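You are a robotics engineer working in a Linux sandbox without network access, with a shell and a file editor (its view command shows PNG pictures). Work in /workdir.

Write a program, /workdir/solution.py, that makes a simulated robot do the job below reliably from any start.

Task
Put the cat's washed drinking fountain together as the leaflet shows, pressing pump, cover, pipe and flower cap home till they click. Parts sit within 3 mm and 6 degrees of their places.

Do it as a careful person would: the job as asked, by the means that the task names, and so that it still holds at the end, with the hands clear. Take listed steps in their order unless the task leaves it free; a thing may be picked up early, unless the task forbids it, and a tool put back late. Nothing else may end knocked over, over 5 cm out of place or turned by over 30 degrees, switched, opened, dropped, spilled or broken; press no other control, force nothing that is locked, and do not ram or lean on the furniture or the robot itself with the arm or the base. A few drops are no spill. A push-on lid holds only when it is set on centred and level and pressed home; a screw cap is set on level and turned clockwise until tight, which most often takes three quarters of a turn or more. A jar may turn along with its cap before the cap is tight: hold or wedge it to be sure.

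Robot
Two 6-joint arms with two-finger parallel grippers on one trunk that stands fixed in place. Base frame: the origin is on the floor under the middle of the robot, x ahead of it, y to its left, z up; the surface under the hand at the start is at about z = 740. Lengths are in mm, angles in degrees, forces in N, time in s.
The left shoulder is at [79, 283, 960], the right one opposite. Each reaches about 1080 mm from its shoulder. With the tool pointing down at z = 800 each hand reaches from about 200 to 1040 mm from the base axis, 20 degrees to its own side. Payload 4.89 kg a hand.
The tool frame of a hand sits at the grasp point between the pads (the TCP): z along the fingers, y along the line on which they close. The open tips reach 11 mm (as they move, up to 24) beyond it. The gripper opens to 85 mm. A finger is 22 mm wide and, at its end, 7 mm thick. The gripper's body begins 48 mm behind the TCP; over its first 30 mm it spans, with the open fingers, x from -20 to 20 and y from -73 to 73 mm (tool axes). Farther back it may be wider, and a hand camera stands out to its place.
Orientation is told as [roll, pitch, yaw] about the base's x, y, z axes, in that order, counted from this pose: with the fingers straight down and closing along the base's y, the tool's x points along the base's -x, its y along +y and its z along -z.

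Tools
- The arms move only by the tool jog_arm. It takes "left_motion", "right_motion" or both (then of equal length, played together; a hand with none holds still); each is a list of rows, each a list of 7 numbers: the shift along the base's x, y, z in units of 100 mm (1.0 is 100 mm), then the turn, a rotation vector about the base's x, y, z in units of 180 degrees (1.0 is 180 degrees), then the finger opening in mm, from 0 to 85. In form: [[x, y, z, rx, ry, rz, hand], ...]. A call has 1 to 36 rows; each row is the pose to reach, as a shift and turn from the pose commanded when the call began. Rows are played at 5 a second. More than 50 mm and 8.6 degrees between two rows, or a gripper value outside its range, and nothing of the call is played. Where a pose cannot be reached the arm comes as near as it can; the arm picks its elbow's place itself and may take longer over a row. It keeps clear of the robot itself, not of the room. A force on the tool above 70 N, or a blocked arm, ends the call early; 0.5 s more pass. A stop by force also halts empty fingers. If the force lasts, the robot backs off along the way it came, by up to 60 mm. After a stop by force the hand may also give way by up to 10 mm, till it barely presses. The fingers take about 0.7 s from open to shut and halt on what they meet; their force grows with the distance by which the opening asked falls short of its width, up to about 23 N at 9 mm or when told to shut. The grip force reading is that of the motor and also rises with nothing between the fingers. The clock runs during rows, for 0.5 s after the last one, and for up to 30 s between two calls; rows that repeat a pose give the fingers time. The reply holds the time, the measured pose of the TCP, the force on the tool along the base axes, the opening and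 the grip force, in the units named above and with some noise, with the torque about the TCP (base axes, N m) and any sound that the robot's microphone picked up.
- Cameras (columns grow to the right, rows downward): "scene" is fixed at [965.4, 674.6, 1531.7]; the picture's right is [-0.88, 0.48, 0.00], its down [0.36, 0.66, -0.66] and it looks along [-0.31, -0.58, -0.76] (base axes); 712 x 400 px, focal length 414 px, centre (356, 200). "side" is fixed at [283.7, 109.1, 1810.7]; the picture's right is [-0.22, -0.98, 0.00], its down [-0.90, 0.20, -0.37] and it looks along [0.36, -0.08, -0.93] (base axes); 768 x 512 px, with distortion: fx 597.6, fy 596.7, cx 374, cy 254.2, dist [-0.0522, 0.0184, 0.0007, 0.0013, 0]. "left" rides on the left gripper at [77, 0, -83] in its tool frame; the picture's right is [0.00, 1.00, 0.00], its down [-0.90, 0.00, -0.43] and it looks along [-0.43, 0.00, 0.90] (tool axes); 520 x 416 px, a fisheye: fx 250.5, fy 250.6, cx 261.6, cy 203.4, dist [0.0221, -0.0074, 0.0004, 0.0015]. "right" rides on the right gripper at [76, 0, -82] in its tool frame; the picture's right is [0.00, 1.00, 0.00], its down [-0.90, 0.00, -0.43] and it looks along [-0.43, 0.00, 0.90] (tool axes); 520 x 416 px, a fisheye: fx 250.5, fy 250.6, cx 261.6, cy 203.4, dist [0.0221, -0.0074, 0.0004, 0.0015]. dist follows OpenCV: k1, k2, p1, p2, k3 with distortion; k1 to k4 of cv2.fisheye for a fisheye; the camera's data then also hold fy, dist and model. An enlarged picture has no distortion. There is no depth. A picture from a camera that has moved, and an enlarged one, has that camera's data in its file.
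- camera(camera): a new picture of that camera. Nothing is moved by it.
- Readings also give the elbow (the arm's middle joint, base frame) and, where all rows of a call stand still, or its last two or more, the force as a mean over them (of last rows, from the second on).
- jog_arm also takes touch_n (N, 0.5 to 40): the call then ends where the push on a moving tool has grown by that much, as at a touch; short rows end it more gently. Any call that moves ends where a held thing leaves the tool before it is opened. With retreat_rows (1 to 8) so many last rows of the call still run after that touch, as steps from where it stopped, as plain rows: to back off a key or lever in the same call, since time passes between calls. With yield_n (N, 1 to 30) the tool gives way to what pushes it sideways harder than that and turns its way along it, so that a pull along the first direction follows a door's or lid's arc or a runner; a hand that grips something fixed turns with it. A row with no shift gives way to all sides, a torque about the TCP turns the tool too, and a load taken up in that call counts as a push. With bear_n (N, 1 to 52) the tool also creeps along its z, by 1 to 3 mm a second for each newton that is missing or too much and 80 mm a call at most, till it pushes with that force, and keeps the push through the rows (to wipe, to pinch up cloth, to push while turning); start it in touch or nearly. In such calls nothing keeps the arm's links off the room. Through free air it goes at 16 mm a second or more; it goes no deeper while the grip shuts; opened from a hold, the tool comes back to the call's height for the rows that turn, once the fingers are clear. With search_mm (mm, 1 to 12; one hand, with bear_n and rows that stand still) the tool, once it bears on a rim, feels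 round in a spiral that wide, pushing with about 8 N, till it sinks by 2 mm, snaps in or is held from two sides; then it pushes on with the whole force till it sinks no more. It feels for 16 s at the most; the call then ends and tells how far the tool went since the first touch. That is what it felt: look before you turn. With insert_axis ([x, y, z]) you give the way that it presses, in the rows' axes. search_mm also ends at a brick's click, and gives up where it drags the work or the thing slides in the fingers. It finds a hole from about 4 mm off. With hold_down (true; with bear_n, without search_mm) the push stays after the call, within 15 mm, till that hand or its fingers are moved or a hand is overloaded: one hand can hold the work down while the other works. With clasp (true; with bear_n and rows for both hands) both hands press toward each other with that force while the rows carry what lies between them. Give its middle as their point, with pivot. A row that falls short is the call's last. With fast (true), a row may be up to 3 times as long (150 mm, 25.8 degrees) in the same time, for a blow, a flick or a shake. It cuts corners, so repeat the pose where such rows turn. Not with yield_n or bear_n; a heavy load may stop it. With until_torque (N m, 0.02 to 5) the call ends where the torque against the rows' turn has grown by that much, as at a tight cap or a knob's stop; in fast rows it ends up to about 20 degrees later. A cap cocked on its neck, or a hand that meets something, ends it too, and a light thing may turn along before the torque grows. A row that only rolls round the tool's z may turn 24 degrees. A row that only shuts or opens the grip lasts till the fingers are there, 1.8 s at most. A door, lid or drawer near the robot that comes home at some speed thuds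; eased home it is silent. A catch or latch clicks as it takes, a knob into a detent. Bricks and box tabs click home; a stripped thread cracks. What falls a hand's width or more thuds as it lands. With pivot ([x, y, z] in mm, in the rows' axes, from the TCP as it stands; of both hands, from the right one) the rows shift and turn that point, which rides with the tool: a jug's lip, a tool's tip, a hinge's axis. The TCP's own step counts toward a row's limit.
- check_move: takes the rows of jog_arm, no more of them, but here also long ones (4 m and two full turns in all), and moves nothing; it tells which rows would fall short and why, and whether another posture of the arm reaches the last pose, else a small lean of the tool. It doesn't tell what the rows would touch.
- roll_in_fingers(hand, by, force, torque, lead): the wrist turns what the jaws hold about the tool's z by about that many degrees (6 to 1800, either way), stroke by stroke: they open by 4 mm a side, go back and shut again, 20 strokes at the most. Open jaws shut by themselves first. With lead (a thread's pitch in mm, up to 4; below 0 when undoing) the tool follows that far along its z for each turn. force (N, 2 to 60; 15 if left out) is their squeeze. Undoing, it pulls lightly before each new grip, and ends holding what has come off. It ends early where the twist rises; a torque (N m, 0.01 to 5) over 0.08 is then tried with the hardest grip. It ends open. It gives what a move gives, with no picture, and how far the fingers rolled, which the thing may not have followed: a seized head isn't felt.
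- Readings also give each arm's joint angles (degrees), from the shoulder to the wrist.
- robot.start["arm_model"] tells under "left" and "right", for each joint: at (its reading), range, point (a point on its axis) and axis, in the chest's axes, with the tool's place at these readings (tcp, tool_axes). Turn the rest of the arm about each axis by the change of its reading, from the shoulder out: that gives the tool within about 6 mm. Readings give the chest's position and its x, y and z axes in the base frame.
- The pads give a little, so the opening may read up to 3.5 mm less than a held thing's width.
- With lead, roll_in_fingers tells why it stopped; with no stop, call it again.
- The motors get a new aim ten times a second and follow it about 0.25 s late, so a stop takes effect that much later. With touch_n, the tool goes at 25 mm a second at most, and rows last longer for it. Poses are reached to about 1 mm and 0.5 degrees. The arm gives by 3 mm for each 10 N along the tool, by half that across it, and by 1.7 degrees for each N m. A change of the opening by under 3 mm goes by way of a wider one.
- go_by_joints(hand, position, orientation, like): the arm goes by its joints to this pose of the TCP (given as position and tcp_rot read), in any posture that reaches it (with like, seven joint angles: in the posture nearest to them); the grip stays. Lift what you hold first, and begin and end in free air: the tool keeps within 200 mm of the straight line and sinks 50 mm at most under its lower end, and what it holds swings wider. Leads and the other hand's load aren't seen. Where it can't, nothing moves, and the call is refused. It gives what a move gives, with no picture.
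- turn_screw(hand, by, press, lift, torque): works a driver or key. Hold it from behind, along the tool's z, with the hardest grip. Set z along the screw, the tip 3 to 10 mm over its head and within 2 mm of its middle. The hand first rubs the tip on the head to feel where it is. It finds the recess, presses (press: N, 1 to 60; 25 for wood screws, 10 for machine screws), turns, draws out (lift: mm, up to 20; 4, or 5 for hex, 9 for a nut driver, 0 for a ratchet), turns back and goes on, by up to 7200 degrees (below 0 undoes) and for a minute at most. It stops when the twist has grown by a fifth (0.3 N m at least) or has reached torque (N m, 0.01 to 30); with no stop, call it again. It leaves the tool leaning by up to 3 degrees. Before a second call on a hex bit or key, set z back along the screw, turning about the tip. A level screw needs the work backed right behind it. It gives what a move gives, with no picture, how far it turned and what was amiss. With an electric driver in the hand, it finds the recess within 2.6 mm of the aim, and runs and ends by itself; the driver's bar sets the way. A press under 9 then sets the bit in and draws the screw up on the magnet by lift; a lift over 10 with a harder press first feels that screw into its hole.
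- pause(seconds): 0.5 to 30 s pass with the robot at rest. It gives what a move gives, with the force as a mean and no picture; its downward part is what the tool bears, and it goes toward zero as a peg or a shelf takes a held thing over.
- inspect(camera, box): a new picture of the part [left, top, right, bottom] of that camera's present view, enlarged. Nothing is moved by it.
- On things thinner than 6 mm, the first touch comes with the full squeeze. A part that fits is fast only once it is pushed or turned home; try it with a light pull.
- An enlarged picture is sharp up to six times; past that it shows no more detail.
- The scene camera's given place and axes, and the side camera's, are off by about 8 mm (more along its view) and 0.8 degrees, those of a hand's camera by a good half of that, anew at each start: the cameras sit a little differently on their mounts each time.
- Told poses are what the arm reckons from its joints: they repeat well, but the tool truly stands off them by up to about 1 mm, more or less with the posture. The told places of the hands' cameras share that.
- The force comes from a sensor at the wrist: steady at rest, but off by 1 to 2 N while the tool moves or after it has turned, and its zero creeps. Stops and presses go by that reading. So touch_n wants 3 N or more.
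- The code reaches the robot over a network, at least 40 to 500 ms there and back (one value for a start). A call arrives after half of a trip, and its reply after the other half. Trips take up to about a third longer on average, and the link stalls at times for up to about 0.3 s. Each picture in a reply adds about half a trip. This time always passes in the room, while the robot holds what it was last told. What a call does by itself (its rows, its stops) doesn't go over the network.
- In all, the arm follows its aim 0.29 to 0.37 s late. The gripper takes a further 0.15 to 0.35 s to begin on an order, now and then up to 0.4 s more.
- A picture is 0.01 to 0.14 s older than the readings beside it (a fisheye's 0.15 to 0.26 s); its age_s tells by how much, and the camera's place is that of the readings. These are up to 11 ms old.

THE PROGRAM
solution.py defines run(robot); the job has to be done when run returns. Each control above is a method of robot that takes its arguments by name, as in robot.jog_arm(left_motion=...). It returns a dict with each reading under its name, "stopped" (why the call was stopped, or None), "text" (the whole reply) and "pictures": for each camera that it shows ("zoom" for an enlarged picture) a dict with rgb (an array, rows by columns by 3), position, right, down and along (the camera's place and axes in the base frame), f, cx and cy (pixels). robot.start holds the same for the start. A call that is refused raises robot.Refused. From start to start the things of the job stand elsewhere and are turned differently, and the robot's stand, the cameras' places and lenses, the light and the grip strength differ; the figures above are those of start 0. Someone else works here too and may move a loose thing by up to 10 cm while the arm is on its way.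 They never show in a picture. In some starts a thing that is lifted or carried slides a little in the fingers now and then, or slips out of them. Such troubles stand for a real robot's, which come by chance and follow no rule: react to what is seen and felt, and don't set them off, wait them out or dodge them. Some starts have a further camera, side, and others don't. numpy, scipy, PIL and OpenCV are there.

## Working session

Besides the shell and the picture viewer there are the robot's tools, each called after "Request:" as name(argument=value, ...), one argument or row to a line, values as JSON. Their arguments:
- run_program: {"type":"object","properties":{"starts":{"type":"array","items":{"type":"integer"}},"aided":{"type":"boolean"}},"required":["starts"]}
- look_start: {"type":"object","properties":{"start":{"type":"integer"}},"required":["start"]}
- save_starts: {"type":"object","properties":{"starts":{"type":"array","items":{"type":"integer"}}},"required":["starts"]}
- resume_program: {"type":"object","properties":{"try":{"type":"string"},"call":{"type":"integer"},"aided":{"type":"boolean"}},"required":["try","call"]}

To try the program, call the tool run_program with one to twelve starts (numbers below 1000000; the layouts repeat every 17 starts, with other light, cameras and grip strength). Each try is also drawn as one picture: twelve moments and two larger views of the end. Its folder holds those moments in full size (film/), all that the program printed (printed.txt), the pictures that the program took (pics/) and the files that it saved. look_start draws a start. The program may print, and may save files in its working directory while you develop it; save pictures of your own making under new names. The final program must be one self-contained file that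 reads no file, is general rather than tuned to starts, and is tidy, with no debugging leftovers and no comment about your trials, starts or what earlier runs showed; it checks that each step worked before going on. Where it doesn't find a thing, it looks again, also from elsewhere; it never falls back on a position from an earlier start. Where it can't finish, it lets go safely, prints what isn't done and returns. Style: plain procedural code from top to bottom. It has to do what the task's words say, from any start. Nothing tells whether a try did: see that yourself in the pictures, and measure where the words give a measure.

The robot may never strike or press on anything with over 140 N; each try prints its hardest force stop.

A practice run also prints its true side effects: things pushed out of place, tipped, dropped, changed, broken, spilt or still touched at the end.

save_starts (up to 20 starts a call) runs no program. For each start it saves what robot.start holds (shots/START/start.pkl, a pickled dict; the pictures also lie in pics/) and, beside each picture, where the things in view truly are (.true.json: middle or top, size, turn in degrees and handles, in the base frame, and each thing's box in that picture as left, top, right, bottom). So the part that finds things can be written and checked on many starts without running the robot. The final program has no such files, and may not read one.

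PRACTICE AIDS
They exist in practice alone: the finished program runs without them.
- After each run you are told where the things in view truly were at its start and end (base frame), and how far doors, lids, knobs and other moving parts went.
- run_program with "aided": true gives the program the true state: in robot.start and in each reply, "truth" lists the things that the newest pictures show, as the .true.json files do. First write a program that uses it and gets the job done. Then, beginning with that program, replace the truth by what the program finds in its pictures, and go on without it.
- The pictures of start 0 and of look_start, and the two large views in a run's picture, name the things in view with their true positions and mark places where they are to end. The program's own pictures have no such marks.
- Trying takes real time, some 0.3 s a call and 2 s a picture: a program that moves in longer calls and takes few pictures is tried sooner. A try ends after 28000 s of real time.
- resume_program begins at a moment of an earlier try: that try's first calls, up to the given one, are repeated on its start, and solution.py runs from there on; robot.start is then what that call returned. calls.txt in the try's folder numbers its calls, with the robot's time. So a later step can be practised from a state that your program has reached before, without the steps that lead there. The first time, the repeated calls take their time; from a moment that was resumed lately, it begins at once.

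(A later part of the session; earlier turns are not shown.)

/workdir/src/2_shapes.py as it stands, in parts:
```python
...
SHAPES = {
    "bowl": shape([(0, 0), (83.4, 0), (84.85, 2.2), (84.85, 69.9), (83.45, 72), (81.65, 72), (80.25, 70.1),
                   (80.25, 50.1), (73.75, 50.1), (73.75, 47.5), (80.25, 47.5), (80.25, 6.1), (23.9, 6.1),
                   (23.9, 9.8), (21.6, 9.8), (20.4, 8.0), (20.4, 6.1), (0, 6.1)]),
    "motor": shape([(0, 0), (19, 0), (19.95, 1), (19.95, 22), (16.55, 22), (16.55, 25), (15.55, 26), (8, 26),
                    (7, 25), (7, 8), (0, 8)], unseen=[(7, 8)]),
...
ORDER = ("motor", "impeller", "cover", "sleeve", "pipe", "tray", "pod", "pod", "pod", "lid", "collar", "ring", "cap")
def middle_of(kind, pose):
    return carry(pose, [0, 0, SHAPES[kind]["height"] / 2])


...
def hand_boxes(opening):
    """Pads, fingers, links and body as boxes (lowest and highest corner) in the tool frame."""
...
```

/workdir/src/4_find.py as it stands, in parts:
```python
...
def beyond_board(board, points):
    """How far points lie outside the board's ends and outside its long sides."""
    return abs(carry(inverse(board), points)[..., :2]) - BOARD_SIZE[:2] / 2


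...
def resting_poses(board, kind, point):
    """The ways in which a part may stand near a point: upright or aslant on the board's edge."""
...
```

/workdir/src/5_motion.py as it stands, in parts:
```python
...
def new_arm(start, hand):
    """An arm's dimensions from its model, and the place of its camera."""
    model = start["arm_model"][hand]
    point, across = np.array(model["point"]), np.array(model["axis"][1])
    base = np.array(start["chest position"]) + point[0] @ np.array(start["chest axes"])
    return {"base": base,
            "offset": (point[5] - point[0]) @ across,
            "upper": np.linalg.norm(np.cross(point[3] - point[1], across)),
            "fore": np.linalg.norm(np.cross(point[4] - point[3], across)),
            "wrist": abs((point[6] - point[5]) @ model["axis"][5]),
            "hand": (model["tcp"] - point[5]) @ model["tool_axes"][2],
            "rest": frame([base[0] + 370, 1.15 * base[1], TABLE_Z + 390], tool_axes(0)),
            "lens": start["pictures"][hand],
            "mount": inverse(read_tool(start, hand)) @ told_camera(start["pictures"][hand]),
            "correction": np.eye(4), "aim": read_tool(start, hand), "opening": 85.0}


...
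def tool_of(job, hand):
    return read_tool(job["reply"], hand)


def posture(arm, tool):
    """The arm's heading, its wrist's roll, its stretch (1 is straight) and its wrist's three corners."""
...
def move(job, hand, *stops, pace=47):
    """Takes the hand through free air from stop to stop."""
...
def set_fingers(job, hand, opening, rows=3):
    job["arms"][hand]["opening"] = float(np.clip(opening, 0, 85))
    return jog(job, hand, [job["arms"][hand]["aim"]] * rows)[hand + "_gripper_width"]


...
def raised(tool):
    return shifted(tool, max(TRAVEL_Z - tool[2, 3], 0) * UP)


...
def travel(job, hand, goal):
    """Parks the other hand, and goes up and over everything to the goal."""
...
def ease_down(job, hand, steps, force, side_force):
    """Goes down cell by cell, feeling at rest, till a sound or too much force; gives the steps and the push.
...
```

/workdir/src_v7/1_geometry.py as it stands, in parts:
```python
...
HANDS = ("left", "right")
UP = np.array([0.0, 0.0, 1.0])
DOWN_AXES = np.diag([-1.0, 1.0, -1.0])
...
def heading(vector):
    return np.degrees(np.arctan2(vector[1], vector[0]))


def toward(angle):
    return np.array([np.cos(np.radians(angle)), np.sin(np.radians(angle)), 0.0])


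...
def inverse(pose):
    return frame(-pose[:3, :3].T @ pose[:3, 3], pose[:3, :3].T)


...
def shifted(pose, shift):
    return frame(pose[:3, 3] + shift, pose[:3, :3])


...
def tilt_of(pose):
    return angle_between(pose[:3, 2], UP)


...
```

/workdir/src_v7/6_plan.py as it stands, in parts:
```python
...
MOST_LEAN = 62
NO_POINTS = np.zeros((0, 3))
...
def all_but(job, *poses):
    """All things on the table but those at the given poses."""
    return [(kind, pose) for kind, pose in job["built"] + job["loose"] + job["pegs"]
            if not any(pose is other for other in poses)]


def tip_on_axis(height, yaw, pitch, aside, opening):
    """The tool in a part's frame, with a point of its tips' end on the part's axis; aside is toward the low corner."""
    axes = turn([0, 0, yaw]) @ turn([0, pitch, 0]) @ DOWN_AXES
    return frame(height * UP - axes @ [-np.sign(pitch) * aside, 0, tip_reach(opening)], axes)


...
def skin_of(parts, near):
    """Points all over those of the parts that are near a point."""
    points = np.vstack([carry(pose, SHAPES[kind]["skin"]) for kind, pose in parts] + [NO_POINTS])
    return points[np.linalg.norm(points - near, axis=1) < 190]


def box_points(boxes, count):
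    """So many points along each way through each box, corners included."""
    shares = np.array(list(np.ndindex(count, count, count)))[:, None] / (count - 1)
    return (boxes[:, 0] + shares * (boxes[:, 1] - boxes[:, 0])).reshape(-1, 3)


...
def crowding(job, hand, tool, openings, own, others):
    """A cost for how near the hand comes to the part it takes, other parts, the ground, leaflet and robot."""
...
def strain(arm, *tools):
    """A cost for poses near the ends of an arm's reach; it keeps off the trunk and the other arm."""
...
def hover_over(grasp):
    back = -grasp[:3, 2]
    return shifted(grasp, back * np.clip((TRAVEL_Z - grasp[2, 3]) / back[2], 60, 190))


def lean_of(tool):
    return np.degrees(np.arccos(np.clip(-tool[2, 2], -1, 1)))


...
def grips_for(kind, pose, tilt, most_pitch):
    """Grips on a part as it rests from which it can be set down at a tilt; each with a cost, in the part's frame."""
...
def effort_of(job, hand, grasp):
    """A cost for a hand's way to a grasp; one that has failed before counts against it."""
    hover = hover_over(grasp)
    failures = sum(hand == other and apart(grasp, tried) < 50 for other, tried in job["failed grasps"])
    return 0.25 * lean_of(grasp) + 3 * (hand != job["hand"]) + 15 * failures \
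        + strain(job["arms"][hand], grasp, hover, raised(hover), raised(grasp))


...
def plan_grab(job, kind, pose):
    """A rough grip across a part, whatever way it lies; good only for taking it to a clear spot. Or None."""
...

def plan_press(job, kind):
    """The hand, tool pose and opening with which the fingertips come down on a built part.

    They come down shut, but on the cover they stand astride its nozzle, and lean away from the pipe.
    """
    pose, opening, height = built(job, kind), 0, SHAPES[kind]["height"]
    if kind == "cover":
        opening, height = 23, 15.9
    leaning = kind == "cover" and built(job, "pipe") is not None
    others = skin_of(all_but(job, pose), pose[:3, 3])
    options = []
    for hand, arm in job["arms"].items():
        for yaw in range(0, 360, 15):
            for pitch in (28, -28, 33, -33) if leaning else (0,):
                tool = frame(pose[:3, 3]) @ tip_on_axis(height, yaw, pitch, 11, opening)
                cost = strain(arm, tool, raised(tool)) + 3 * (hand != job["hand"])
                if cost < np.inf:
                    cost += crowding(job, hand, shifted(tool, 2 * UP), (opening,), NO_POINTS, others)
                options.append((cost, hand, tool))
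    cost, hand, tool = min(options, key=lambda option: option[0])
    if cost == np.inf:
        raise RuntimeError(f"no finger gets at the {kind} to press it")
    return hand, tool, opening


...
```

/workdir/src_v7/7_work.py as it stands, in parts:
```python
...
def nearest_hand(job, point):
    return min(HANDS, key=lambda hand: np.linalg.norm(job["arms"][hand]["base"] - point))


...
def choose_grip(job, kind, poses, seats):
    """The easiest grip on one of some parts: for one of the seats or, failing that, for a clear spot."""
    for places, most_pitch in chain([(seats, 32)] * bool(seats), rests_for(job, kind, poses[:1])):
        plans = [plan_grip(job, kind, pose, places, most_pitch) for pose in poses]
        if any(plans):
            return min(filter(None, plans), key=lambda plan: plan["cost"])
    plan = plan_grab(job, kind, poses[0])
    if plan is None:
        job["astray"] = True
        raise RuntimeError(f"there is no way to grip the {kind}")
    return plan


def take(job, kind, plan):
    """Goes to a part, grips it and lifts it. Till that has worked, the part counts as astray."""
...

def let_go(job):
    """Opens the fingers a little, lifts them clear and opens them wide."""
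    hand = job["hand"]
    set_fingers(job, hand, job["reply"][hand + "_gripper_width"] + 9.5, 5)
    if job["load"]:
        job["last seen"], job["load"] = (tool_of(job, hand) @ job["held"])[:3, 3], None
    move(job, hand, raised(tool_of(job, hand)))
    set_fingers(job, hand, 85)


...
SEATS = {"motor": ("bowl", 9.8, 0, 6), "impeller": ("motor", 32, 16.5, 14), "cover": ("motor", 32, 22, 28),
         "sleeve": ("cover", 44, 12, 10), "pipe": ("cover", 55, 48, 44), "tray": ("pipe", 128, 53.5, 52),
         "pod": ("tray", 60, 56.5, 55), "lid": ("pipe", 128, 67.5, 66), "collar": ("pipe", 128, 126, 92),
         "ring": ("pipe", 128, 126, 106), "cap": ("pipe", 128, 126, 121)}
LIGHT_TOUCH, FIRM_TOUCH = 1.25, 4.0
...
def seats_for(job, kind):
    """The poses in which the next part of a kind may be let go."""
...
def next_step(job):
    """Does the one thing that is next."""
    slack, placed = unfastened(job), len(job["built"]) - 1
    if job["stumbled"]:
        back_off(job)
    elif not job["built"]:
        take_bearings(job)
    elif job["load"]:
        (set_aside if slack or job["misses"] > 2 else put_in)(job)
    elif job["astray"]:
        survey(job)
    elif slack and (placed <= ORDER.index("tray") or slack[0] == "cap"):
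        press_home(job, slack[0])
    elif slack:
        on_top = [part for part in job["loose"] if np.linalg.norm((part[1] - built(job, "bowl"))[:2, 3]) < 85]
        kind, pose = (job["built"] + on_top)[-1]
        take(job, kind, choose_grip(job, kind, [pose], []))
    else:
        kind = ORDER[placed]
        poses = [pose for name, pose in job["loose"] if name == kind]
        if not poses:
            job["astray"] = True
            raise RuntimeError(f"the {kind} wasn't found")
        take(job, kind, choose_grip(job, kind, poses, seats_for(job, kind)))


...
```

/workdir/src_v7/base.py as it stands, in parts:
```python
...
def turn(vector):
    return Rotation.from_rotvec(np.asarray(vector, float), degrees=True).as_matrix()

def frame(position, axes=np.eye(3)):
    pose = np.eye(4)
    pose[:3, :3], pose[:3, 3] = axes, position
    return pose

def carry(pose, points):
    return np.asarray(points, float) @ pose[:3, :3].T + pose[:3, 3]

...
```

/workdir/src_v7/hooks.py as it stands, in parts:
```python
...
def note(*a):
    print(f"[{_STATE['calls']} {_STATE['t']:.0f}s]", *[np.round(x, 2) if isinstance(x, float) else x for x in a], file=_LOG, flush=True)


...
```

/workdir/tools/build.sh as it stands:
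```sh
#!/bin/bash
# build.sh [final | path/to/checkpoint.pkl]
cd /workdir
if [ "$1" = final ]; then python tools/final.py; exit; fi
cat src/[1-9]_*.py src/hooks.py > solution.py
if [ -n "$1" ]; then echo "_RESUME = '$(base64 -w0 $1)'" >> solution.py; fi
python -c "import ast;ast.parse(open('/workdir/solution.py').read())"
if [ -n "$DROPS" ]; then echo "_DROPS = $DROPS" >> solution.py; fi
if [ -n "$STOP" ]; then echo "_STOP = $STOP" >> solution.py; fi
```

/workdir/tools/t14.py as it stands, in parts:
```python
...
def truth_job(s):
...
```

```bash
cd /workdir; cat tools/t14.py; cat > tools/t50.py <<'E'
from core import *
np.set_printoptions(legacy='1.25')
def job_from(ck,start):
    keep=pickle.load(open(ck,'rb')); S=pickle.load(open(f'/workdir/shots/{start%17}/start.pkl','rb'))
    arms={h:dict(new_arm(S,h),**keep['arms'][h]) for h in HANDS}
    return dict(keep,arms=arms,reply=S)
if __name__=='__main__':
    job=job_from('/workdir/runs/053_start118/ck_408_survey.pkl',118)
    print({h:{k:np.round(v,1) for k,v in a.items() if k in('base','offset','upper','fore','wrist','hand')} for h,a in job['arms'].items()})
    pose=[p for k,p in job['loose'] if k=='pod'][0]; print(carry(inverse(job['board']),pose[:3,3]))
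    own=skin_of([('pod',pose)],pose[:3,3])
    for cost,grip in grips_for('pod',pose,0,64):
        g=pose@grip
        for hand in ('left',):
            arm=job['arms'][hand]; hv=hover_over(g)
            st=[round(posture(arm,t)[2],3) for t in (g,hv,raised(hv),raised(g))]
            if st[0]<1.0: print(hand,'lean',round(lean_of(g)),'dir',round(heading(g[:3,2])),st,'roll',round(posture(arm,g)[1]),'eff',round(effort_of(job,hand,g),1),'crowd',crowding(job,hand,g,(59.8,45.8),own,NO_POINTS))
E
cd tools; python t50.py | head -120
```

```text
from core import *
# offline planner test on all layouts, from the truth
def truth_job(s):
    st=pickle.load(open(f'/workdir/shots/{s}/start.pkl','rb')); T=truth_of(s)
    b=[t for t in T if t['kind']=='board'][0]; board=frame(np.r_[b['centre'][:2],752],turn([0,0,b['yaw']]))
    job={'arms':{h:new_arm(st,h) for h in HANDS},'board':board,'hand':'right','pegs':[],'misses':0,'failed grasps':[]}
    x,y,_=BOARD_SIZE/2
    job['rim']=carry(board, trace([(x, y, 0), (-x, y, 0), (-x, -y, 0), (x, -y, 0), (x, y, 0)], 4.0)[:, :3])
    bowl=[t for t in T if t['kind']=='bowl'][0]; job['built']=[('bowl',frame(np.r_[bowl['centre'][:2],752],board[:3,:3]))]
    job['loose']=[]
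    for t in T:
        k=t['kind']
        if k in('board','bowl','leaflet'): continue
        c=np.array(t['centre']); bb=beyond_board(board,c); ax=int(bb.argmax()); out=board[:3,ax]*np.sign(carry(inverse(board),c)[ax])
        R=turn(t['tilt']*np.cross(UP,out))@turn([0,0,t['yaw']])
        p=c-R[:,2]*SHAPES[k]['height']/2
        if t['tilt']: p[2]=740-(SHAPES[k]['edges'][:,:3]@R[2]).min()+(0 if k!='collar' else 0)
        else: p[2]=t['foot_top_z'][0]
        if k=='collar' and t['tilt']: p[2]=c[2]-6
        job['loose'].append((k,frame(p,R)))
    return job
def simulate(job,out):
    for kind in ORDER[len(job['built'])-1:]:
      for rep in range(3):
        poses=[p for n,p in job['loose'] if n==kind]; seats=seats_for(job,kind)
        try: plan=choose_grip(job,kind,poses,seats)
        except RuntimeError: out.append(f'{kind}:NONE'); job['loose']=[q for q in job['loose'] if q[1] is not poses[0]]; job['built'].append((kind,seats[0])); break
        job['loose']=[q for q in job['loose'] if q[1] is not plan['seen']]
        h=job['hand']=plan['hand']; held=inverse(plan['grasp'])@plan['pose']; job.update(load=kind,held=held)
        if kind=='pipe': job['pegs']=[('peg',plan['pose'])]
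        c,setting,seat=best_setting(job,h,kind,inverse(held),seats,0,skin_of(all_but(job),seats[0][:3,3]))
        txt=f"{kind}:{h[0]}{plan['cost']:.0f} l{angle_between(-plan['grasp'][:3,2],UP):.0f} p{angle_between(-held[:3,2],UP):.0f}"
        if setting is None: out.append(txt+' ASIDE'); job['loose'].append((kind,next(rests_for(job,kind))[0][0])); continue
        sp=sighting_pose(job,setting); t1=time.time(); st=carrying_pose(job,plan['grasp']); R=low_road(job,st,sp)
        if os.environ.get('ROAD'): print(kind,f'{time.time()-t1:.2f}s',' '.join(f"{(r@held)[2,3]-752:.0f}"+('' if reaches(job['arms'][h],r) else '!') for r in R))
        if not txt.endswith('l0 p0'): out.append(txt)
        seat=seat.copy(); seat[2,3]=752+SEATS[kind][3]; job['built'].append((kind,seat))
        for k in {'motor':['motor'],'cover':['cover'],'pipe':['pipe','cover'],'cap':['cap']}.get(kind,[]):
            try: hh,t,o=plan_press(job,k)
            except RuntimeError: out.append(f'PRESS {k} NONE')
        break
if __name__=='__main__':
  for s in map(int,sys.argv[1].split(',')):
    job=truth_job(s); t0=time.time(); out=[]; simulate(job,out)
    print(s,f'{time.time()-t0:.0f}s',' | '.join(out),flush=True)
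{'left': {'base': array([ 60.1, 420.1, 960.1]), 'offset': -134.0, 'upper': 425.0, 'fore': 392.0, 'wrist': 100.0, 'hand': 242.0}, 'right': {'base': array([  59.9, -419.9,  960.1]), 'offset': 134.0, 'upper': 425.0, 'fore': 392.0, 'wrist': 100.0, 'hand': 242.1}}
[-440.06  141.18  -11.83]
```

```bash
cd /workdir; grep -h -E "SETBACK.*isn't where it was" -B2 -A14 runs/049_start*/log.txt runs/053_start113/log.txt | grep -E "loose|SETBACK|found|hunt|--" | cut -c1-130 | head -90; cat > tools/t51.py <<'E'
from t14 import *
from multiprocessing import Pool
np.set_printoptions(legacy='1.25')
def placed_at(job,kind,c,yaw):
    """How a part would rest with its middle at c."""
    board=job['board']; P=resting_poses(board,kind,np.r_[c[:2],752]); b=beyond_board(board,np.r_[c[:2],752]).max(); r=SHAPES[kind]['profile'][:2,0].max()
    if kind=='cover': r=20
    if kind in('collar','ring','cap'): r=13
    if b<0: P=[p for p in P if tilt_of(p)<1 and p[2,3]>750]
    elif b>r: P=[p for p in P if tilt_of(p)<1 and p[2,3]<745]
    else:
        want=np.degrees(np.arcsin(min(12/(r+b),1)))
        Q=[p for p in P if tilt_of(p)>1]
        if Q:
            t=min((tilt_of(p) for p in Q),key=lambda t:abs(t-want)); P=[p for p in Q if abs(tilt_of(p)-t)<0.5]
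    return P[int(yaw*len(P))] if P else None
def work(s):
    rng=np.random.default_rng(s); out=[]
    for i,kind in enumerate(ORDER):
        job=truth_job(s)
        for k in ORDER[:i]:
            seat=seats_for(job,k)[0].copy(); seat[2,3]=752+SEATS[k][3]; job['built'].append((k,seat))
            part=[q for q in job['loose'] if q[0]==k][0]; job['loose']=[q for q in job['loose'] if q is not part]
        mine=[q for q in job['loose'] if q[0]==kind]
        if not mine: continue
        part=mine[0]; rest=[q for q in job['loose'] if q is not part]; n=0
        for tries in range(40):
            c=middle_of(*part)+rng.uniform(50,100)*toward(rng.uniform(0,360))
            if any(np.linalg.norm((c-middle_of(*q))[:2])<SHAPES[kind]['radius']+SHAPES[q[0]]['radius']+5 for q in rest+job['built'][:1]): continue
            loc=carry(inverse(job['board']),c)
            if loc[1]<-175 or loc[0]>420: continue   # off the table
            pose=placed_at(job,kind,c,rng.random())
            if pose is None: continue
            job['loose']=rest+[(kind,pose)]; t0=time.time()
            try: plan=choose_grip(job,kind,[pose],seats_for(job,kind)); res='rough' if plan['rough'] else 'ok'
            except RuntimeError: res='NONE'
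            d=min(np.linalg.norm(c-a['base']) for a in job['arms'].values())
            out.append((s,kind,res,loc[:2].round(),round(d),round(tilt_of(pose)),pose,job['loose'],job['built']))
            if res!='ok': print(*out[-1][:6],flush=True)
            n+=1
            if n>=int(sys.argv[1]): break
    return out
if __name__=='__main__':
    with Pool(2) as p: R=sum(p.map(work,range(17),1),[])
    pickle.dump(R,open('/workdir/v/t51.pkl','wb'))
    print(len(R),{k:sum(r[2]==k for r in R) for k in('ok','rough','NONE')})
E
cd tools; export OMP_NUM_THREADS=1 OPENBLAS_NUM_THREADS=1; time timeout 560 python t51.py 4
```

```text
[81 200s] loose impeller 0.69 [540.95  85.25 752.34] 0.0
[83 203s] loose impeller 0.06 [541.59  97.6  749.62] 0.0
[83 203s] SETBACK the impeller isn't where it was
[102 224s] found tray 0.77 [804.  40. 763.] 0
[102 224s] found lid 0.63 [ 505. -236.  767.] 0
[102 224s] found collar 0.83 [789. 239. 758.] 0
[102 224s] found cap 0.72 [593.  66. 759.] 1
[102 224s] found pod 0.71 [472.  53. 754.] 17
[102 224s] found pod 0.7 [845. 325. 747.] 1
[102 224s] found ring 0.7 [ 399. -370.  760.] 2
[102 224s] found pipe 0.66 [ 362. -155.  796.] 0
[102 224s] found pod 0.6 [ 250. -232.  763.] 1
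[102 224s] found sleeve 0.52 [395. -75. 767.] 0
--
[48 127s] loose motor 0.86 [852.06 277.8  746.96] 22.2
[50 129s] loose motor 0.09 [865.43 279.13 751.16] 0.0
[50 129s] SETBACK the motor isn't where it was
[69 150s] found tray 0.78 [859. -18. 762.] 0
[69 150s] found lid 0.76 [ 589. -302.  766.] 0
[69 150s] found ring 0.89 [ 412. -375.  758.] 0
[69 150s] found collar 0.87 [711. 123. 759.] 0
[69 150s] found pod 0.75 [909. 216. 757.] 31
[69 150s] found cap 0.75 [768. 196. 753.] 42
[69 150s] found pod 0.71 [ 388. -205.  760.] 0
[69 150s] found pipe 0.71 [ 432. -225.  795.] 0
[69 150s] found pod 0.68 [1010.  164.  748.] 0
[69 150s] found sleeve 0.63 [590.  -3. 767.] 0
[69 150s] found impeller 0.56 [666.  36. 764.] 1
--
[377 570s] loose pod 0.72 [975.98  90.98 752.05] 0.1
[379 572s] loose pod 0.05 [974.79  91.81 750.95] 0.0
[379 572s] SETBACK the pod isn't where it was
[398 590s] found lid 0.7 [ 546. -283.  766.] 0
[398 590s] found ring 0.88 [ 426. -366.  758.] 0
[398 590s] found cap 0.73 [ 492. -169.  761.] 2
[398 590s] found collar 0.67 [913. 229. 753.] 18
[398 590s] found pod 0.64 [936. 137. 759.] 1
[401 606s] loose pod 0.72 [936.85 136.92 751.76] 0.1
[403 608s] loose pod 0.73 [936.31 137.   751.06] 0.1
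--
[369 741s] loose pod 0.75 [964.68  77.35 752.1 ] 0.1
[371 744s] loose pod 0.02 [972.3   89.44 751.89] 0.0
[371 744s] SETBACK the pod isn't where it was
[390 771s] found lid 0.72 [ 606. -331.  767.] 0
[390 771s] found ring 0.88 [ 474. -430.  758.] 0
[390 771s] found cap 0.78 [ 527. -189.  761.] 0
[390 771s] found collar 0.75 [1011.  165.  746.] 0
[390 771s] found pod 0.63 [897. 102. 760.] 1
[393 788s] loose pod 0.74 [896.82 102.93 752.56] 0.0
[395 791s] loose pod 0.76 [896.63 102.82 752.05] 0.0
--
[69 134s] loose impeller 0.74 [724.   246.77 751.82] 0.0
[71 137s] loose impeller 0.02 [712.11 262.15 753.32] 0.0
[71 137s] SETBACK RuntimeError("the impeller isn't where it was")
[90 154s] found tray 0.7 [920. 128. 763.] 0
[90 154s] found lid 0.66 [ 576. -165.  766.] 0
[90 154s] found ring 0.9 [ 400. -193.  759.] 0
[90 154s] found collar 0.78 [1021.  230.  759.] 0
[90 154s] found pipe 0.7 [432. -85. 796.] 0
[90 154s] found cap 0.67 [497.  77. 748.] 5
[90 154s] found pod 0.66 [599.  44. 760.] 1
[90 154s] found pod 0.66 [797. 344. 761.] 1
[90 154s] found pod 0.66 [607. 179. 756.] 21
[90 154s] found sleeve 0.65 [ 472. -289.  768.] 0
[90 154s] found cover 0.5 [540.   6. 765.] 3
1 pod NONE [-417.  106.] 1065 0
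11 collar rough [-406.  162.] 1068 20
13 pod NONE [-432.  147.] 1105 0
13 pod NONE [-364.  184.] 1110 0
16 pod NONE [-443.  127.] 1094 0
16 pod NONE [-470.  118.] 1098 0
884 {'ok': 878, 'rough': 1, 'NONE': 5}
real	3m50.020s
user	7m20.949s
sys	0m0.477s
```

```bash
cd /workdir; ls -l --time-style=full-iso runs/053_start118/film.png runs/053_start113/film.png runs/053_start118/solution.py runs/053_start118/s000.pkl; for s in 112 113 114 115 116 117 118 119 120 121 122 123; do echo $s $(stat -c %y runs/052_start$s/pics/000_left.png | cut -c12-19) $(stat -c %y runs/052_start$s/film.png | cut -c12-19); done;  for s in 100 101 102 103 104 105 106 107 108 109 110 111; do echo $s $(stat -c %y runs/049_start$s/pics/000_left.png | cut -c12-19) $(stat -c %y runs/049_start$s/film.png | cut -c12-19); done
```

```text
-rw-r--r-- 1 agent agent 1631414 1970-01-01 00:00:00.000000000 +0000 runs/053_start113/film.png
-rw-r--r-- 1 agent agent 1625784 1970-01-01 00:00:00.000000000 +0000 runs/053_start118/film.png
-rw-r--r-- 1 agent agent  335135 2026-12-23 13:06:47.782937925 +0000 runs/053_start118/s000.pkl
-rw-r--r-- 1 agent agent   99830 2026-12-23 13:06:37.641887457 +0000 runs/053_start118/solution.py
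112 00:00:00 00:00:00
113 00:00:00 00:00:00
114 00:00:00 00:00:00
115 00:00:00 00:00:00
116 00:00:00 00:00:00
117 00:00:00 00:00:00
118 00:00:00 00:00:00
119 00:00:00 00:00:00
120 00:00:00 00:00:00
121 00:00:00 00:00:00
122 00:00:00 00:00:00
123 00:00:00 00:00:00
100 00:00:00 00:00:00
101 00:00:00 00:00:00
102 00:00:00 00:00:00
103 00:00:00 00:00:00
104 00:00:00 00:00:00
105 00:00:00 00:00:00
106 00:00:00 00:00:00
107 00:00:00 00:00:00
108 00:00:00 00:00:00
109 00:00:00 00:00:00
110 00:00:00 00:00:00
111 00:00:00 00:00:00
```

```bash
cd /workdir; python - <<'E'
import re
p='src/6_plan.py'; s=open(p).read()
s=s.replace('''def plan_press(job, kind):''','''def plan_drag(job, hand, kind, pose):
    """The first and last tool pose with which shut fingertips on a far part's top draw it nearest. Or None."""
    arm, middle, others = job["arms"][hand], middle_of(kind, pose), skin_of(all_but(job, pose), pose[:3, 3])
    inward, skin = heading(arm["base"] - middle), carry(pose, SHAPES[kind]["skin"])
    top = skin[skin[:, 2] > skin[:, 2].max() - 0.5]
    spot = 0.7 * top[(top @ toward(inward)).argmax()] + 0.3 * top.mean(0)
    tools = [frame(spot) @ tip_on_axis(0, inward + 180 + yaw, -pitch, 11, 0)
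             for yaw in range(-30, 31, 10) for pitch in range(34, MOST_LEAN, 4)]
    first, walls, ends = min(tools, key=lambda tool: strain(arm, tool)), np.vstack([others, job["rim"]]), []

    def room(point):
        return min(np.linalg.norm((walls - point)[:, :2], axis=1).min(), SHAPES[kind]["radius"] + 3)

    for way in (job["board"][:3, :3] @ toward(angle) for angle in range(0, 360, 15)):
        for length in range(0, 121, 8):
            tool = shifted(first, length * way)
            if room(middle + length * way) < room(middle) - 0.5 \\
                    or strain(arm, tool, raised(tool)) + crowding(job, hand, tool, (0,), NO_POINTS, others) == np.inf:
                break
            ends += [tool] * bool(length * way @ toward(inward) > 15)
    return (first, max(ends, key=lambda tool: tool[:3, 3] @ toward(inward))) if ends else None


def plan_press(job, kind):''')
open(p,'w').write(s)
p='src/7_work.py'; s=open(p).read()
s=s.replace('''    """The easiest grip on one of some parts: for one of the seats or, failing that, for a clear spot."""''','''    """The easiest grip on one of some parts: for one of the seats or, failing that, for a clear spot. Or None."""''')
s=s.replace('''    plan = plan_grab(job, kind, poses[0])
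    if plan is None:
        job["astray"] = True
        raise RuntimeError(f"there is no way to grip the {kind}")
    return plan
''','''    return plan_grab(job, kind, poses[0])
''')
s=s.replace('''def let_go(job):''','''def draw_nearer(job, kind, pose):
    """Draws a part that lies too far out for a grip toward the arm, with the shut fingertips on its top."""
    hand, job["astray"] = nearest_hand(job, pose[:3, 3]), True
    arm = job["arms"][hand]
    plan = plan_drag(job, hand, kind, pose) if np.linalg.norm(pose[:3, 3] - arm["base"]) > 1000 else None
    if plan is None:
        raise RuntimeError(f"there is no way to grip the {kind}")
    first, last = plan
    note('drag', kind, first[:3, 3], last[:3, 3], round(lean_of(first)), posture(arm, first)[:3])  #DBG
    arm["opening"], job["setbacks"] = 0.0, job["setbacks"] + 1
    travel(job, hand, raised(first))
    move(job, hand, shifted(first, 8 * UP), pace=20)
    if ease_down(job, hand, 13, 3, FIRM_TOUCH)[1][2] < 1:
        raise RuntimeError(f"the fingertips missed the {kind}")
    move(job, hand, shifted(arm["aim"], (last - first)[:3, 3]), pace=5)
    note('dragged', job['reply'][hand + '_force'], job['reply'][hand + '_position'])  #DBG
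    move(job, hand, raised(tool_of(job, hand)), pace=20)
    set_fingers(job, hand, 85)


def fetch(job, kind, poses, seats):
    plan = choose_grip(job, kind, poses, seats)
    if plan is None:
        draw_nearer(job, kind, poses[0])
    else:
        take(job, kind, plan)


def let_go(job):''')
s=s.replace('take(job, kind, choose_grip(job, kind, [pose], []))','fetch(job, kind, [pose], [])')
s=s.replace('take(job, kind, choose_grip(job, kind, poses, seats_for(job, kind)))','fetch(job, kind, poses, seats_for(job, kind))')
open(p,'w').write(s)
E
cat > tools/t52.py <<'E'
from t50 import *
from t14 import truth_job
R=pickle.load(open('/workdir/v/t51.pkl','rb')); cases=[]
job=job_from('/workdir/runs/053_start118/ck_408_survey.pkl',118); cases.append((job,'pod',[p for k,p in job['loose'] if k=='pod'][0]))
for s,kind,res,loc,d,tilt,pose,loose,blt in R:
    if res!='ok': cases.append((dict(truth_job(s),loose=loose,built=blt),kind,[p for k,p in loose][-1]))
for job,kind,pose in cases:
    t0=time.time(); plan=plan_drag(job,'left',kind,pose); arm=job['arms']['left']
    print(kind,pose[:3,3].round(),round(np.linalg.norm(pose[:3,3]-arm['base'])),f'{time.time()-t0:.1f}s',end=' ')
    if plan is None: print(None); continue
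    a,b=plan; print(a[:3,3],(b-a)[:3,3],'lean',round(lean_of(a)),'dir',round(heading(a[:3,2])),'cam up',a[2,0].round(2),np.round(posture(arm,a)[:3],3),end=' ')
    new=shifted(pose,(b-a)[:3,3]); job['loose']=[q for q in job['loose'] if q[1] is not pose]+[(kind,new)]
    g=choose_grip(job,kind,[new],seats_for(job,kind)); print('then',g and (round(g['cost']),round(lean_of(g['grasp']))))
E
cd tools; python t52.py
```

```text
pod [1096.   86.  740.] 1110 0.0s None
pod [1052.   96.  740.] 1067 0.0s None
collar [1082.  192.  751.] 1068 0.0s None
pod [1091.   77.  740.] 1109 0.0s None
pod [1070.    3.  740.] 1114 0.0s None
pod [1086.  100.  740.] 1097 0.0s None
pod [1098.  125.  740.] 1101 0.0s None
```

```bash
cd /workdir; python - <<'E'
import pickle
S=pickle.load(open('shots/0/start.pkl','rb')); m=S['arm_model']['left']; print(m['range'],m['at'])
p='src/6_plan.py'; s=open(p).read()
a=s.index('def plan_drag'); b=s.index('def plan_press')
s=s[:a]+'''def plan_drag(job, hand, kind, pose):
    """The first and last tool pose with which shut fingertips on a far part's top draw it nearest. Or None."""
    arm, middle, others = job["arms"][hand], middle_of(kind, pose), skin_of(all_but(job, pose), pose[:3, 3])
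    inward, skin = toward(heading(arm["base"] - middle)), carry(pose, SHAPES[kind]["skin"])
    top = skin[skin[:, 2] > skin[:, 2].max() - 0.5]
    spot = 0.7 * top[(top @ inward).argmax()] + 0.3 * top.mean(0)
    walls, tips, tools, ends = np.vstack([others, job["rim"]]), box_points(hand_boxes(0)[[0, 6]], 2), [], []

    def cost(tool):
        return strain(arm, tool, raised(tool)) + crowding(job, hand, tool, (0,), NO_POINTS, others)

    def room(point):
        return min(np.linalg.norm((walls - point)[:, :2], axis=1).min(), SHAPES[kind]["radius"] + 3)

    for yaw, pitch, spin in product(range(-30, 31, 10), range(34, MOST_LEAN, 4), (0, 20, -20, 180)):
        axes = turn([0, 0, heading(inward) + yaw]) @ turn([0, pitch, 0]) @ turn([0, 0, spin]) @ DOWN_AXES
        corners = tips @ axes.T
        tools.append(frame(spot - corners[corners[:, 2] < corners[:, 2].min() + 0.1].mean(0), axes))
    first = min(tools, key=cost)
    for way in (job["board"][:3, :3] @ toward(angle) for angle in range(0, 360, 15)):
        for shift in np.outer(np.arange(0, 121, 8), way):
            if room(middle + shift) < room(middle) - 0.5 or cost(shifted(first, shift)) == np.inf:
                break
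            ends += [shifted(first, shift)] * bool(shift @ inward > 15)
    return (first, max(ends, key=lambda tool: tool[:3, 3] @ inward)) if ends else None


'''+s[b:]
open(p,'w').write(s)
E
cd tools; python t52.py
```

```text
[[-170.0, 170.0], [-95.0, 112.0], [0.0, 0.0], [2.0, 164.0], [-66.0, 273.0], [-170.0, 170.0], [-175.0, 175.0]] [-7.78, -7.83, 0.0, 101.32, 93.59, 90.1, -7.98]
pod [1096.   86.  740.] 1110 0.4s [1069.04   98.45  778.83] [-84.71  84.99   0.  ] lean 58 dir -18 cam up 0.8 [  -8.6  -155.06    0.98] then (29, 24)
pod [1052.   96.  740.] 1067 0.4s [1028.37  104.86  779.53] [-84.85  84.85   0.  ] lean 46 dir -18 cam up -0.72 [-8.88  6.42  0.94] then (37, 24)
collar [1082.  192.  751.] 1068 0.4s [1063.69  197.26  792.3 ] [-31.06 115.91   0.  ] lean 50 dir -13 cam up -0.77 [-3.34  6.    0.94] then (40, 32)
pod [1091.   77.  740.] 1109 0.4s [1064.62   90.72  778.55] [-84.85  84.85   0.  ] lean 58 dir -18 cam up 0.8 [  -9.04 -155.02    0.98] then (39, 32)
pod [1070.    3.  740.] 1114 0.2s None
pod [1086.  100.  740.] 1097 0.4s [1061.57  108.35  779.53] [-79.2  79.2   0. ] lean 46 dir -17 cam up -0.72 [-8.46  6.2   0.98] then (38, 24)
pod [1098.  125.  740.] 1101 0.4s [1073.01  130.22  779.53] [-84.85  84.85   0.  ] lean 46 dir -16 cam up -0.72 [-7.22  6.05  0.98] then (38, 24)
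```

```bash
cd /workdir; sed -n 404,411p runs/053_start118/calls.txt; STOP=9 tools/build.sh runs/053_start118/ck_408_survey.pkl
```

```text
404 734.3 s jog_arm
405 734.6 s inspect
406 735.0 s inspect
407 735.5 s inspect
408 735.9 s inspect
409 751.1 s jog_arm
410 752.5 s jog_arm
411 754.1 s jog_arm
```

Request:
resume_program(
  try="053_start118",
  call=408,
)

```text
start 118: the program ran to its end; ended at 949 s after 101 calls; force stops 0; side effects: none; picture: runs/054_start118/film.png
truly, at the start (base frame, mm): pump impeller middle [471.0, -106.0, 753.0], turned 155.0 degrees; foam sleeve middle [576.0, -101.0, 767.0], turned 106.0 degrees; filter tray middle [942.0, -28.0, 761.0], turned -45.0 degrees; carbon filter pod middle [1006.0, 131.0, 755.0], turned 129.0 degrees; carbon filter pod middle [816.0, 28.0, 759.0], turned 5.0 degrees; carbon filter pod middle [348.0, -280.0, 759.0], turned -169.0 degrees; fountain lid middle [576.0, -308.0, 765.0], turned -135.0 degrees; leaf collar middle [953.0, 215.0, 751.0], turned 96.0 degrees; petal ring middle [428.0, -367.0, 759.0], turned -135.0 degrees; pump motor middle [749.0, 181.0, 760.0], turned 173.0 degrees; pump cover middle [684.0, 13.0, 765.0], turned -144.0 degrees; riser pipe middle [433.0, -225.0, 794.0], turned -135.0 degrees; flower cap middle [628.0, -13.0, 760.0], turned -39.0 degrees; fountain bowl middle [719.0, -161.0, 788.0], turned -135.0 degrees; fountain parts board middle [682.0, -124.0, 754.0], turned -135.0 degrees; cat fountain leaflet middle [849.0, -379.0, 873.0], turned -127.0 degrees
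truly, at the end (base frame, mm): pump impeller middle [719.0, -160.0, 779.0], turned 162.0 degrees; foam sleeve middle [720.0, -161.0, 777.0], turned 105.0 degrees; filter tray middle [720.0, -160.0, 813.0], turned -15.0 degrees; carbon filter pod middle [752.0, -192.0, 814.0], turned 21.0 degrees; carbon filter pod middle [676.0, -172.0, 814.0], turned 20.0 degrees; carbon filter pod middle [732.0, -116.0, 814.0], turned -138.0 degrees; fountain lid middle [576.0, -308.0, 765.0], turned -135.0 degrees; leaf collar middle [953.0, 215.0, 751.0], turned 96.0 degrees; petal ring middle [428.0, -367.0, 759.0], turned -135.0 degrees; pump motor middle [719.0, -160.0, 771.0], turned 140.0 degrees; pump cover middle [719.0, -160.0, 794.0], turned -159.0 degrees; riser pipe middle [719.0, -160.0, 838.0], turned -135.0 degrees; flower cap middle [628.0, -13.0, 760.0], turned -39.0 degrees
The fountain is put together.
sim 948.9 cpu 32 calls 99
```

```bash
cd /workdir; grep -v settle runs/054_start118/log.txt | cut -c1-260 | head -70
```

```text
[16 753s] found lid 0.67 [ 577. -308.  766.] 0
[16 753s] found ring 0.86 [ 429. -367.  759.] 1
[16 753s] found collar 0.78 [957. 207. 752.] 13
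[16 753s] found cap 0.71 [630. -14. 762.] 3
[16 753s] found pod 0.62 [1094.   87.  749.] 0
[16 753s] checkpoint survey
[16 753s] drag pod [1068.67   98.4   778.8 ] [983.95 183.39 778.8 ] 58 (-8.607641496148272, -155.05757810512162, 0.9807510734347522)
[30 799s] ease pod 1:0.0/0.0/0.0@-0.1,-0.0,-0.3 2:0.1/0.1/-0.0@-0.1,-0.0,-0.3 3:-0.1/-0.0/0.1@-0.0,0.1,-0.6 4:-0.3/-0.2/0.0@-0.2,0.3,-0.3 5:-0.3/-0.3/-0.0@0.2,0.2,-0.2 6:-0.5/-0.1/-0.0@-0.0,0.2,-0.2 7:-0.6/-0.3/-0.0@-0.2,0.3,0.1 8:-0.4/-0.4/0.2@-0.0,0.3,0.0 9:
[31 805s] dragged [-2.0, 6.0, 1.4] [983.7, 183.8, 777.5]
[49 831s] found lid 0.62 [ 576. -309.  766.] 0
[49 831s] found ring 0.87 [ 429. -368.  759.] 1
[49 831s] found collar 0.77 [956. 207. 752.] 13
[49 831s] found cap 0.65 [630. -13. 759.] 2
[49 831s] found pod 0.64 [1012.  170.  748.] 0
[49 831s] checkpoint survey
[49 831s] plan pod left 30.0 lean 24 pitch 24 59.8
[52 850s] loose pod 0.73 [1010.97  170.72  741.39] 0.1
[54 853s] loose pod 0.72 [1010.87  170.45  740.52] 0.1
[57 861s] gripped pod 46.0 35.8 miss [-0.23  0.06 -0.26]
[60 865s] held pod 0.77 [ 9.93 -0.   29.4 ] moved [-0.2   0.   -0.01] [-0.14 -0.18  0.06]
[60 865s] aside pod [ 563.52 -140.89  782.84] 0 lean 24
[62 876s]    jog {'touch_n': 6} F [-0.1, -0.1, 0.6] w 46.0 z 783.3 {'stopped': 'stopped in row 22 (left hand): the force on the tool changed by as muc'}
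[65 883s] plan pod right 16.5 lean 0 pitch 0 59.8
[68 892s] loose pod 0.68 [ 565.82 -142.25  752.59] 0.0
[70 895s] loose pod 0.73 [ 565.56 -142.16  752.14] 0.0
[73 902s] gripped pod 45.6 35.9 miss [-0.05  0.15  0.32]
[76 906s] held pod 0.7 [-0.2  -0.05 28.72] moved [-0.14  0.35  0.46] [-0.28 -0.11 -0.  ]
[78 910s] sight bowl 0.56 [ 0.46 -0.16 -0.31] [ 720.39 -160.84  751.57]
[79 910s] mate tray 0.6 [-0.02 -0.18  0.03] [ 0.04 -0.04  0.  ]
[85 923s] held pod 0.67 [-0.21 -0.03 28.75] moved [-0.01  0.01  0.03] [-0.09  0.02  0.  ]
[85 923s] lined up pod [-0.2   0.11  6.48] 0.2
[94 938s] ease pod 1:0.0/0.0/0.0@-0.1,0.3,0.1 2:-0.0/0.0/-0.1@0.2,0.0,0.2 3:0.1/0.1/-0.0@0.0,0.0,0.2 4:0.1/-0.2/-0.2@0.1,0.2,0.3 5:0.1/-0.0/-0.0@0.0,0.1,0.2 6:0.3/-0.1/0.0@-0.0,-0.1,0.2 7:0.7/-0.5/0.2@0.2,0.1,0.2 8:0.5/-0.5/0.3@0.3,0.2,0.0 
[94 938s] down pod [-0.1   0.51  1.48]
[98 944s] placed pod 0.63 [-0.12  0.92  0.47] 0.2 0
[98 944s] checkpoint pod
```

View /workdir/runs/054_start118/film.png

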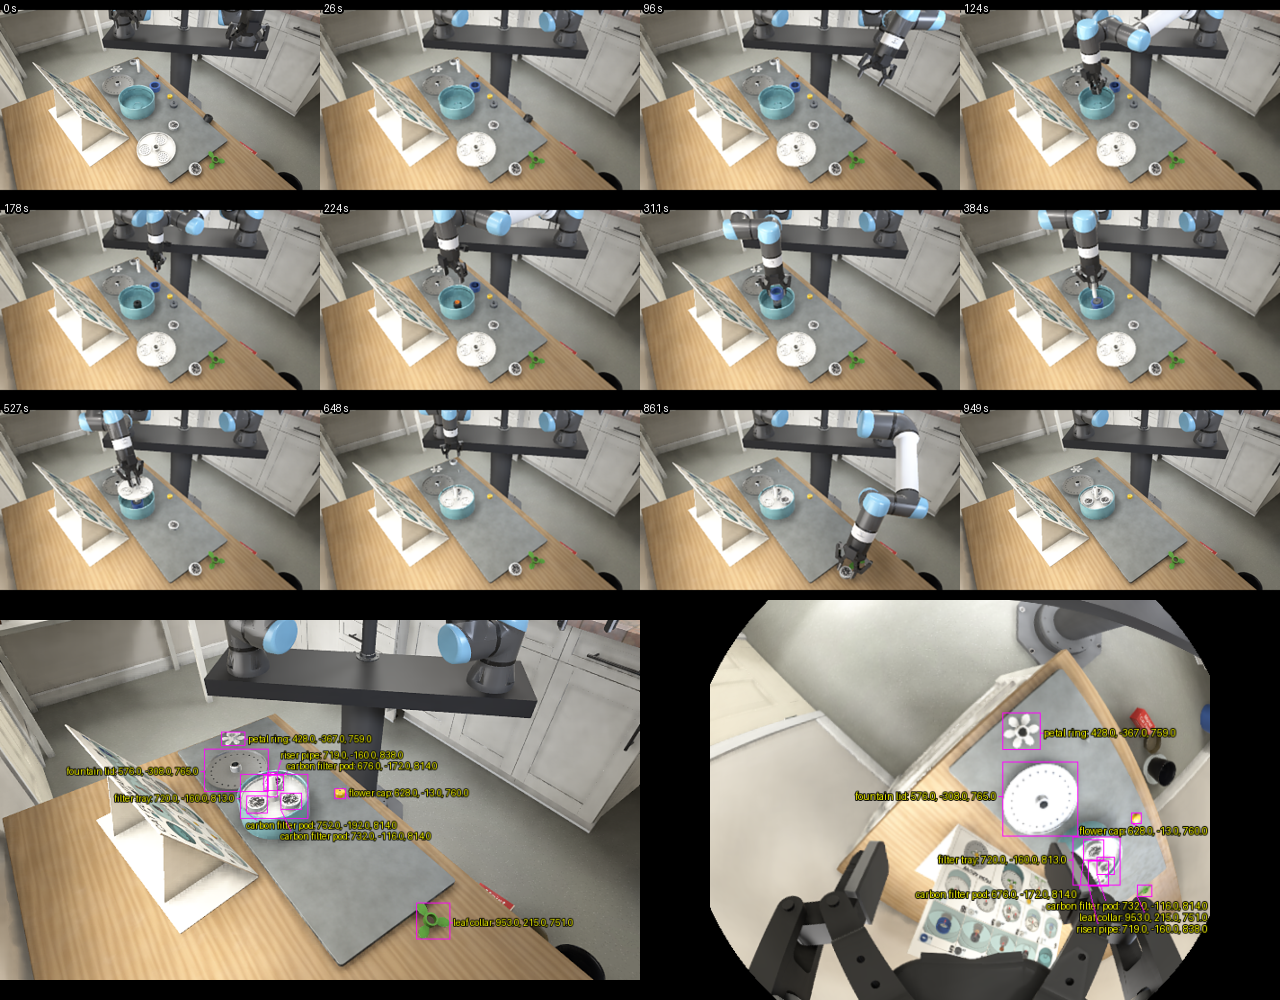

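```bash
cd /workdir; tools/build.sh final; python tools/lint.py; wc -l solution.py; rm -rf src_v8; cp -r src src_v8; cp solution.py final_v8.py; grep -c -E "DBG|note\(|snapshot|checkpoint|pickle|open\(" solution.py
```

```text
1905 lines, longest 120
unused top ['run'] dups []
move undefined {'pace'}
1904 solution.py
0
```

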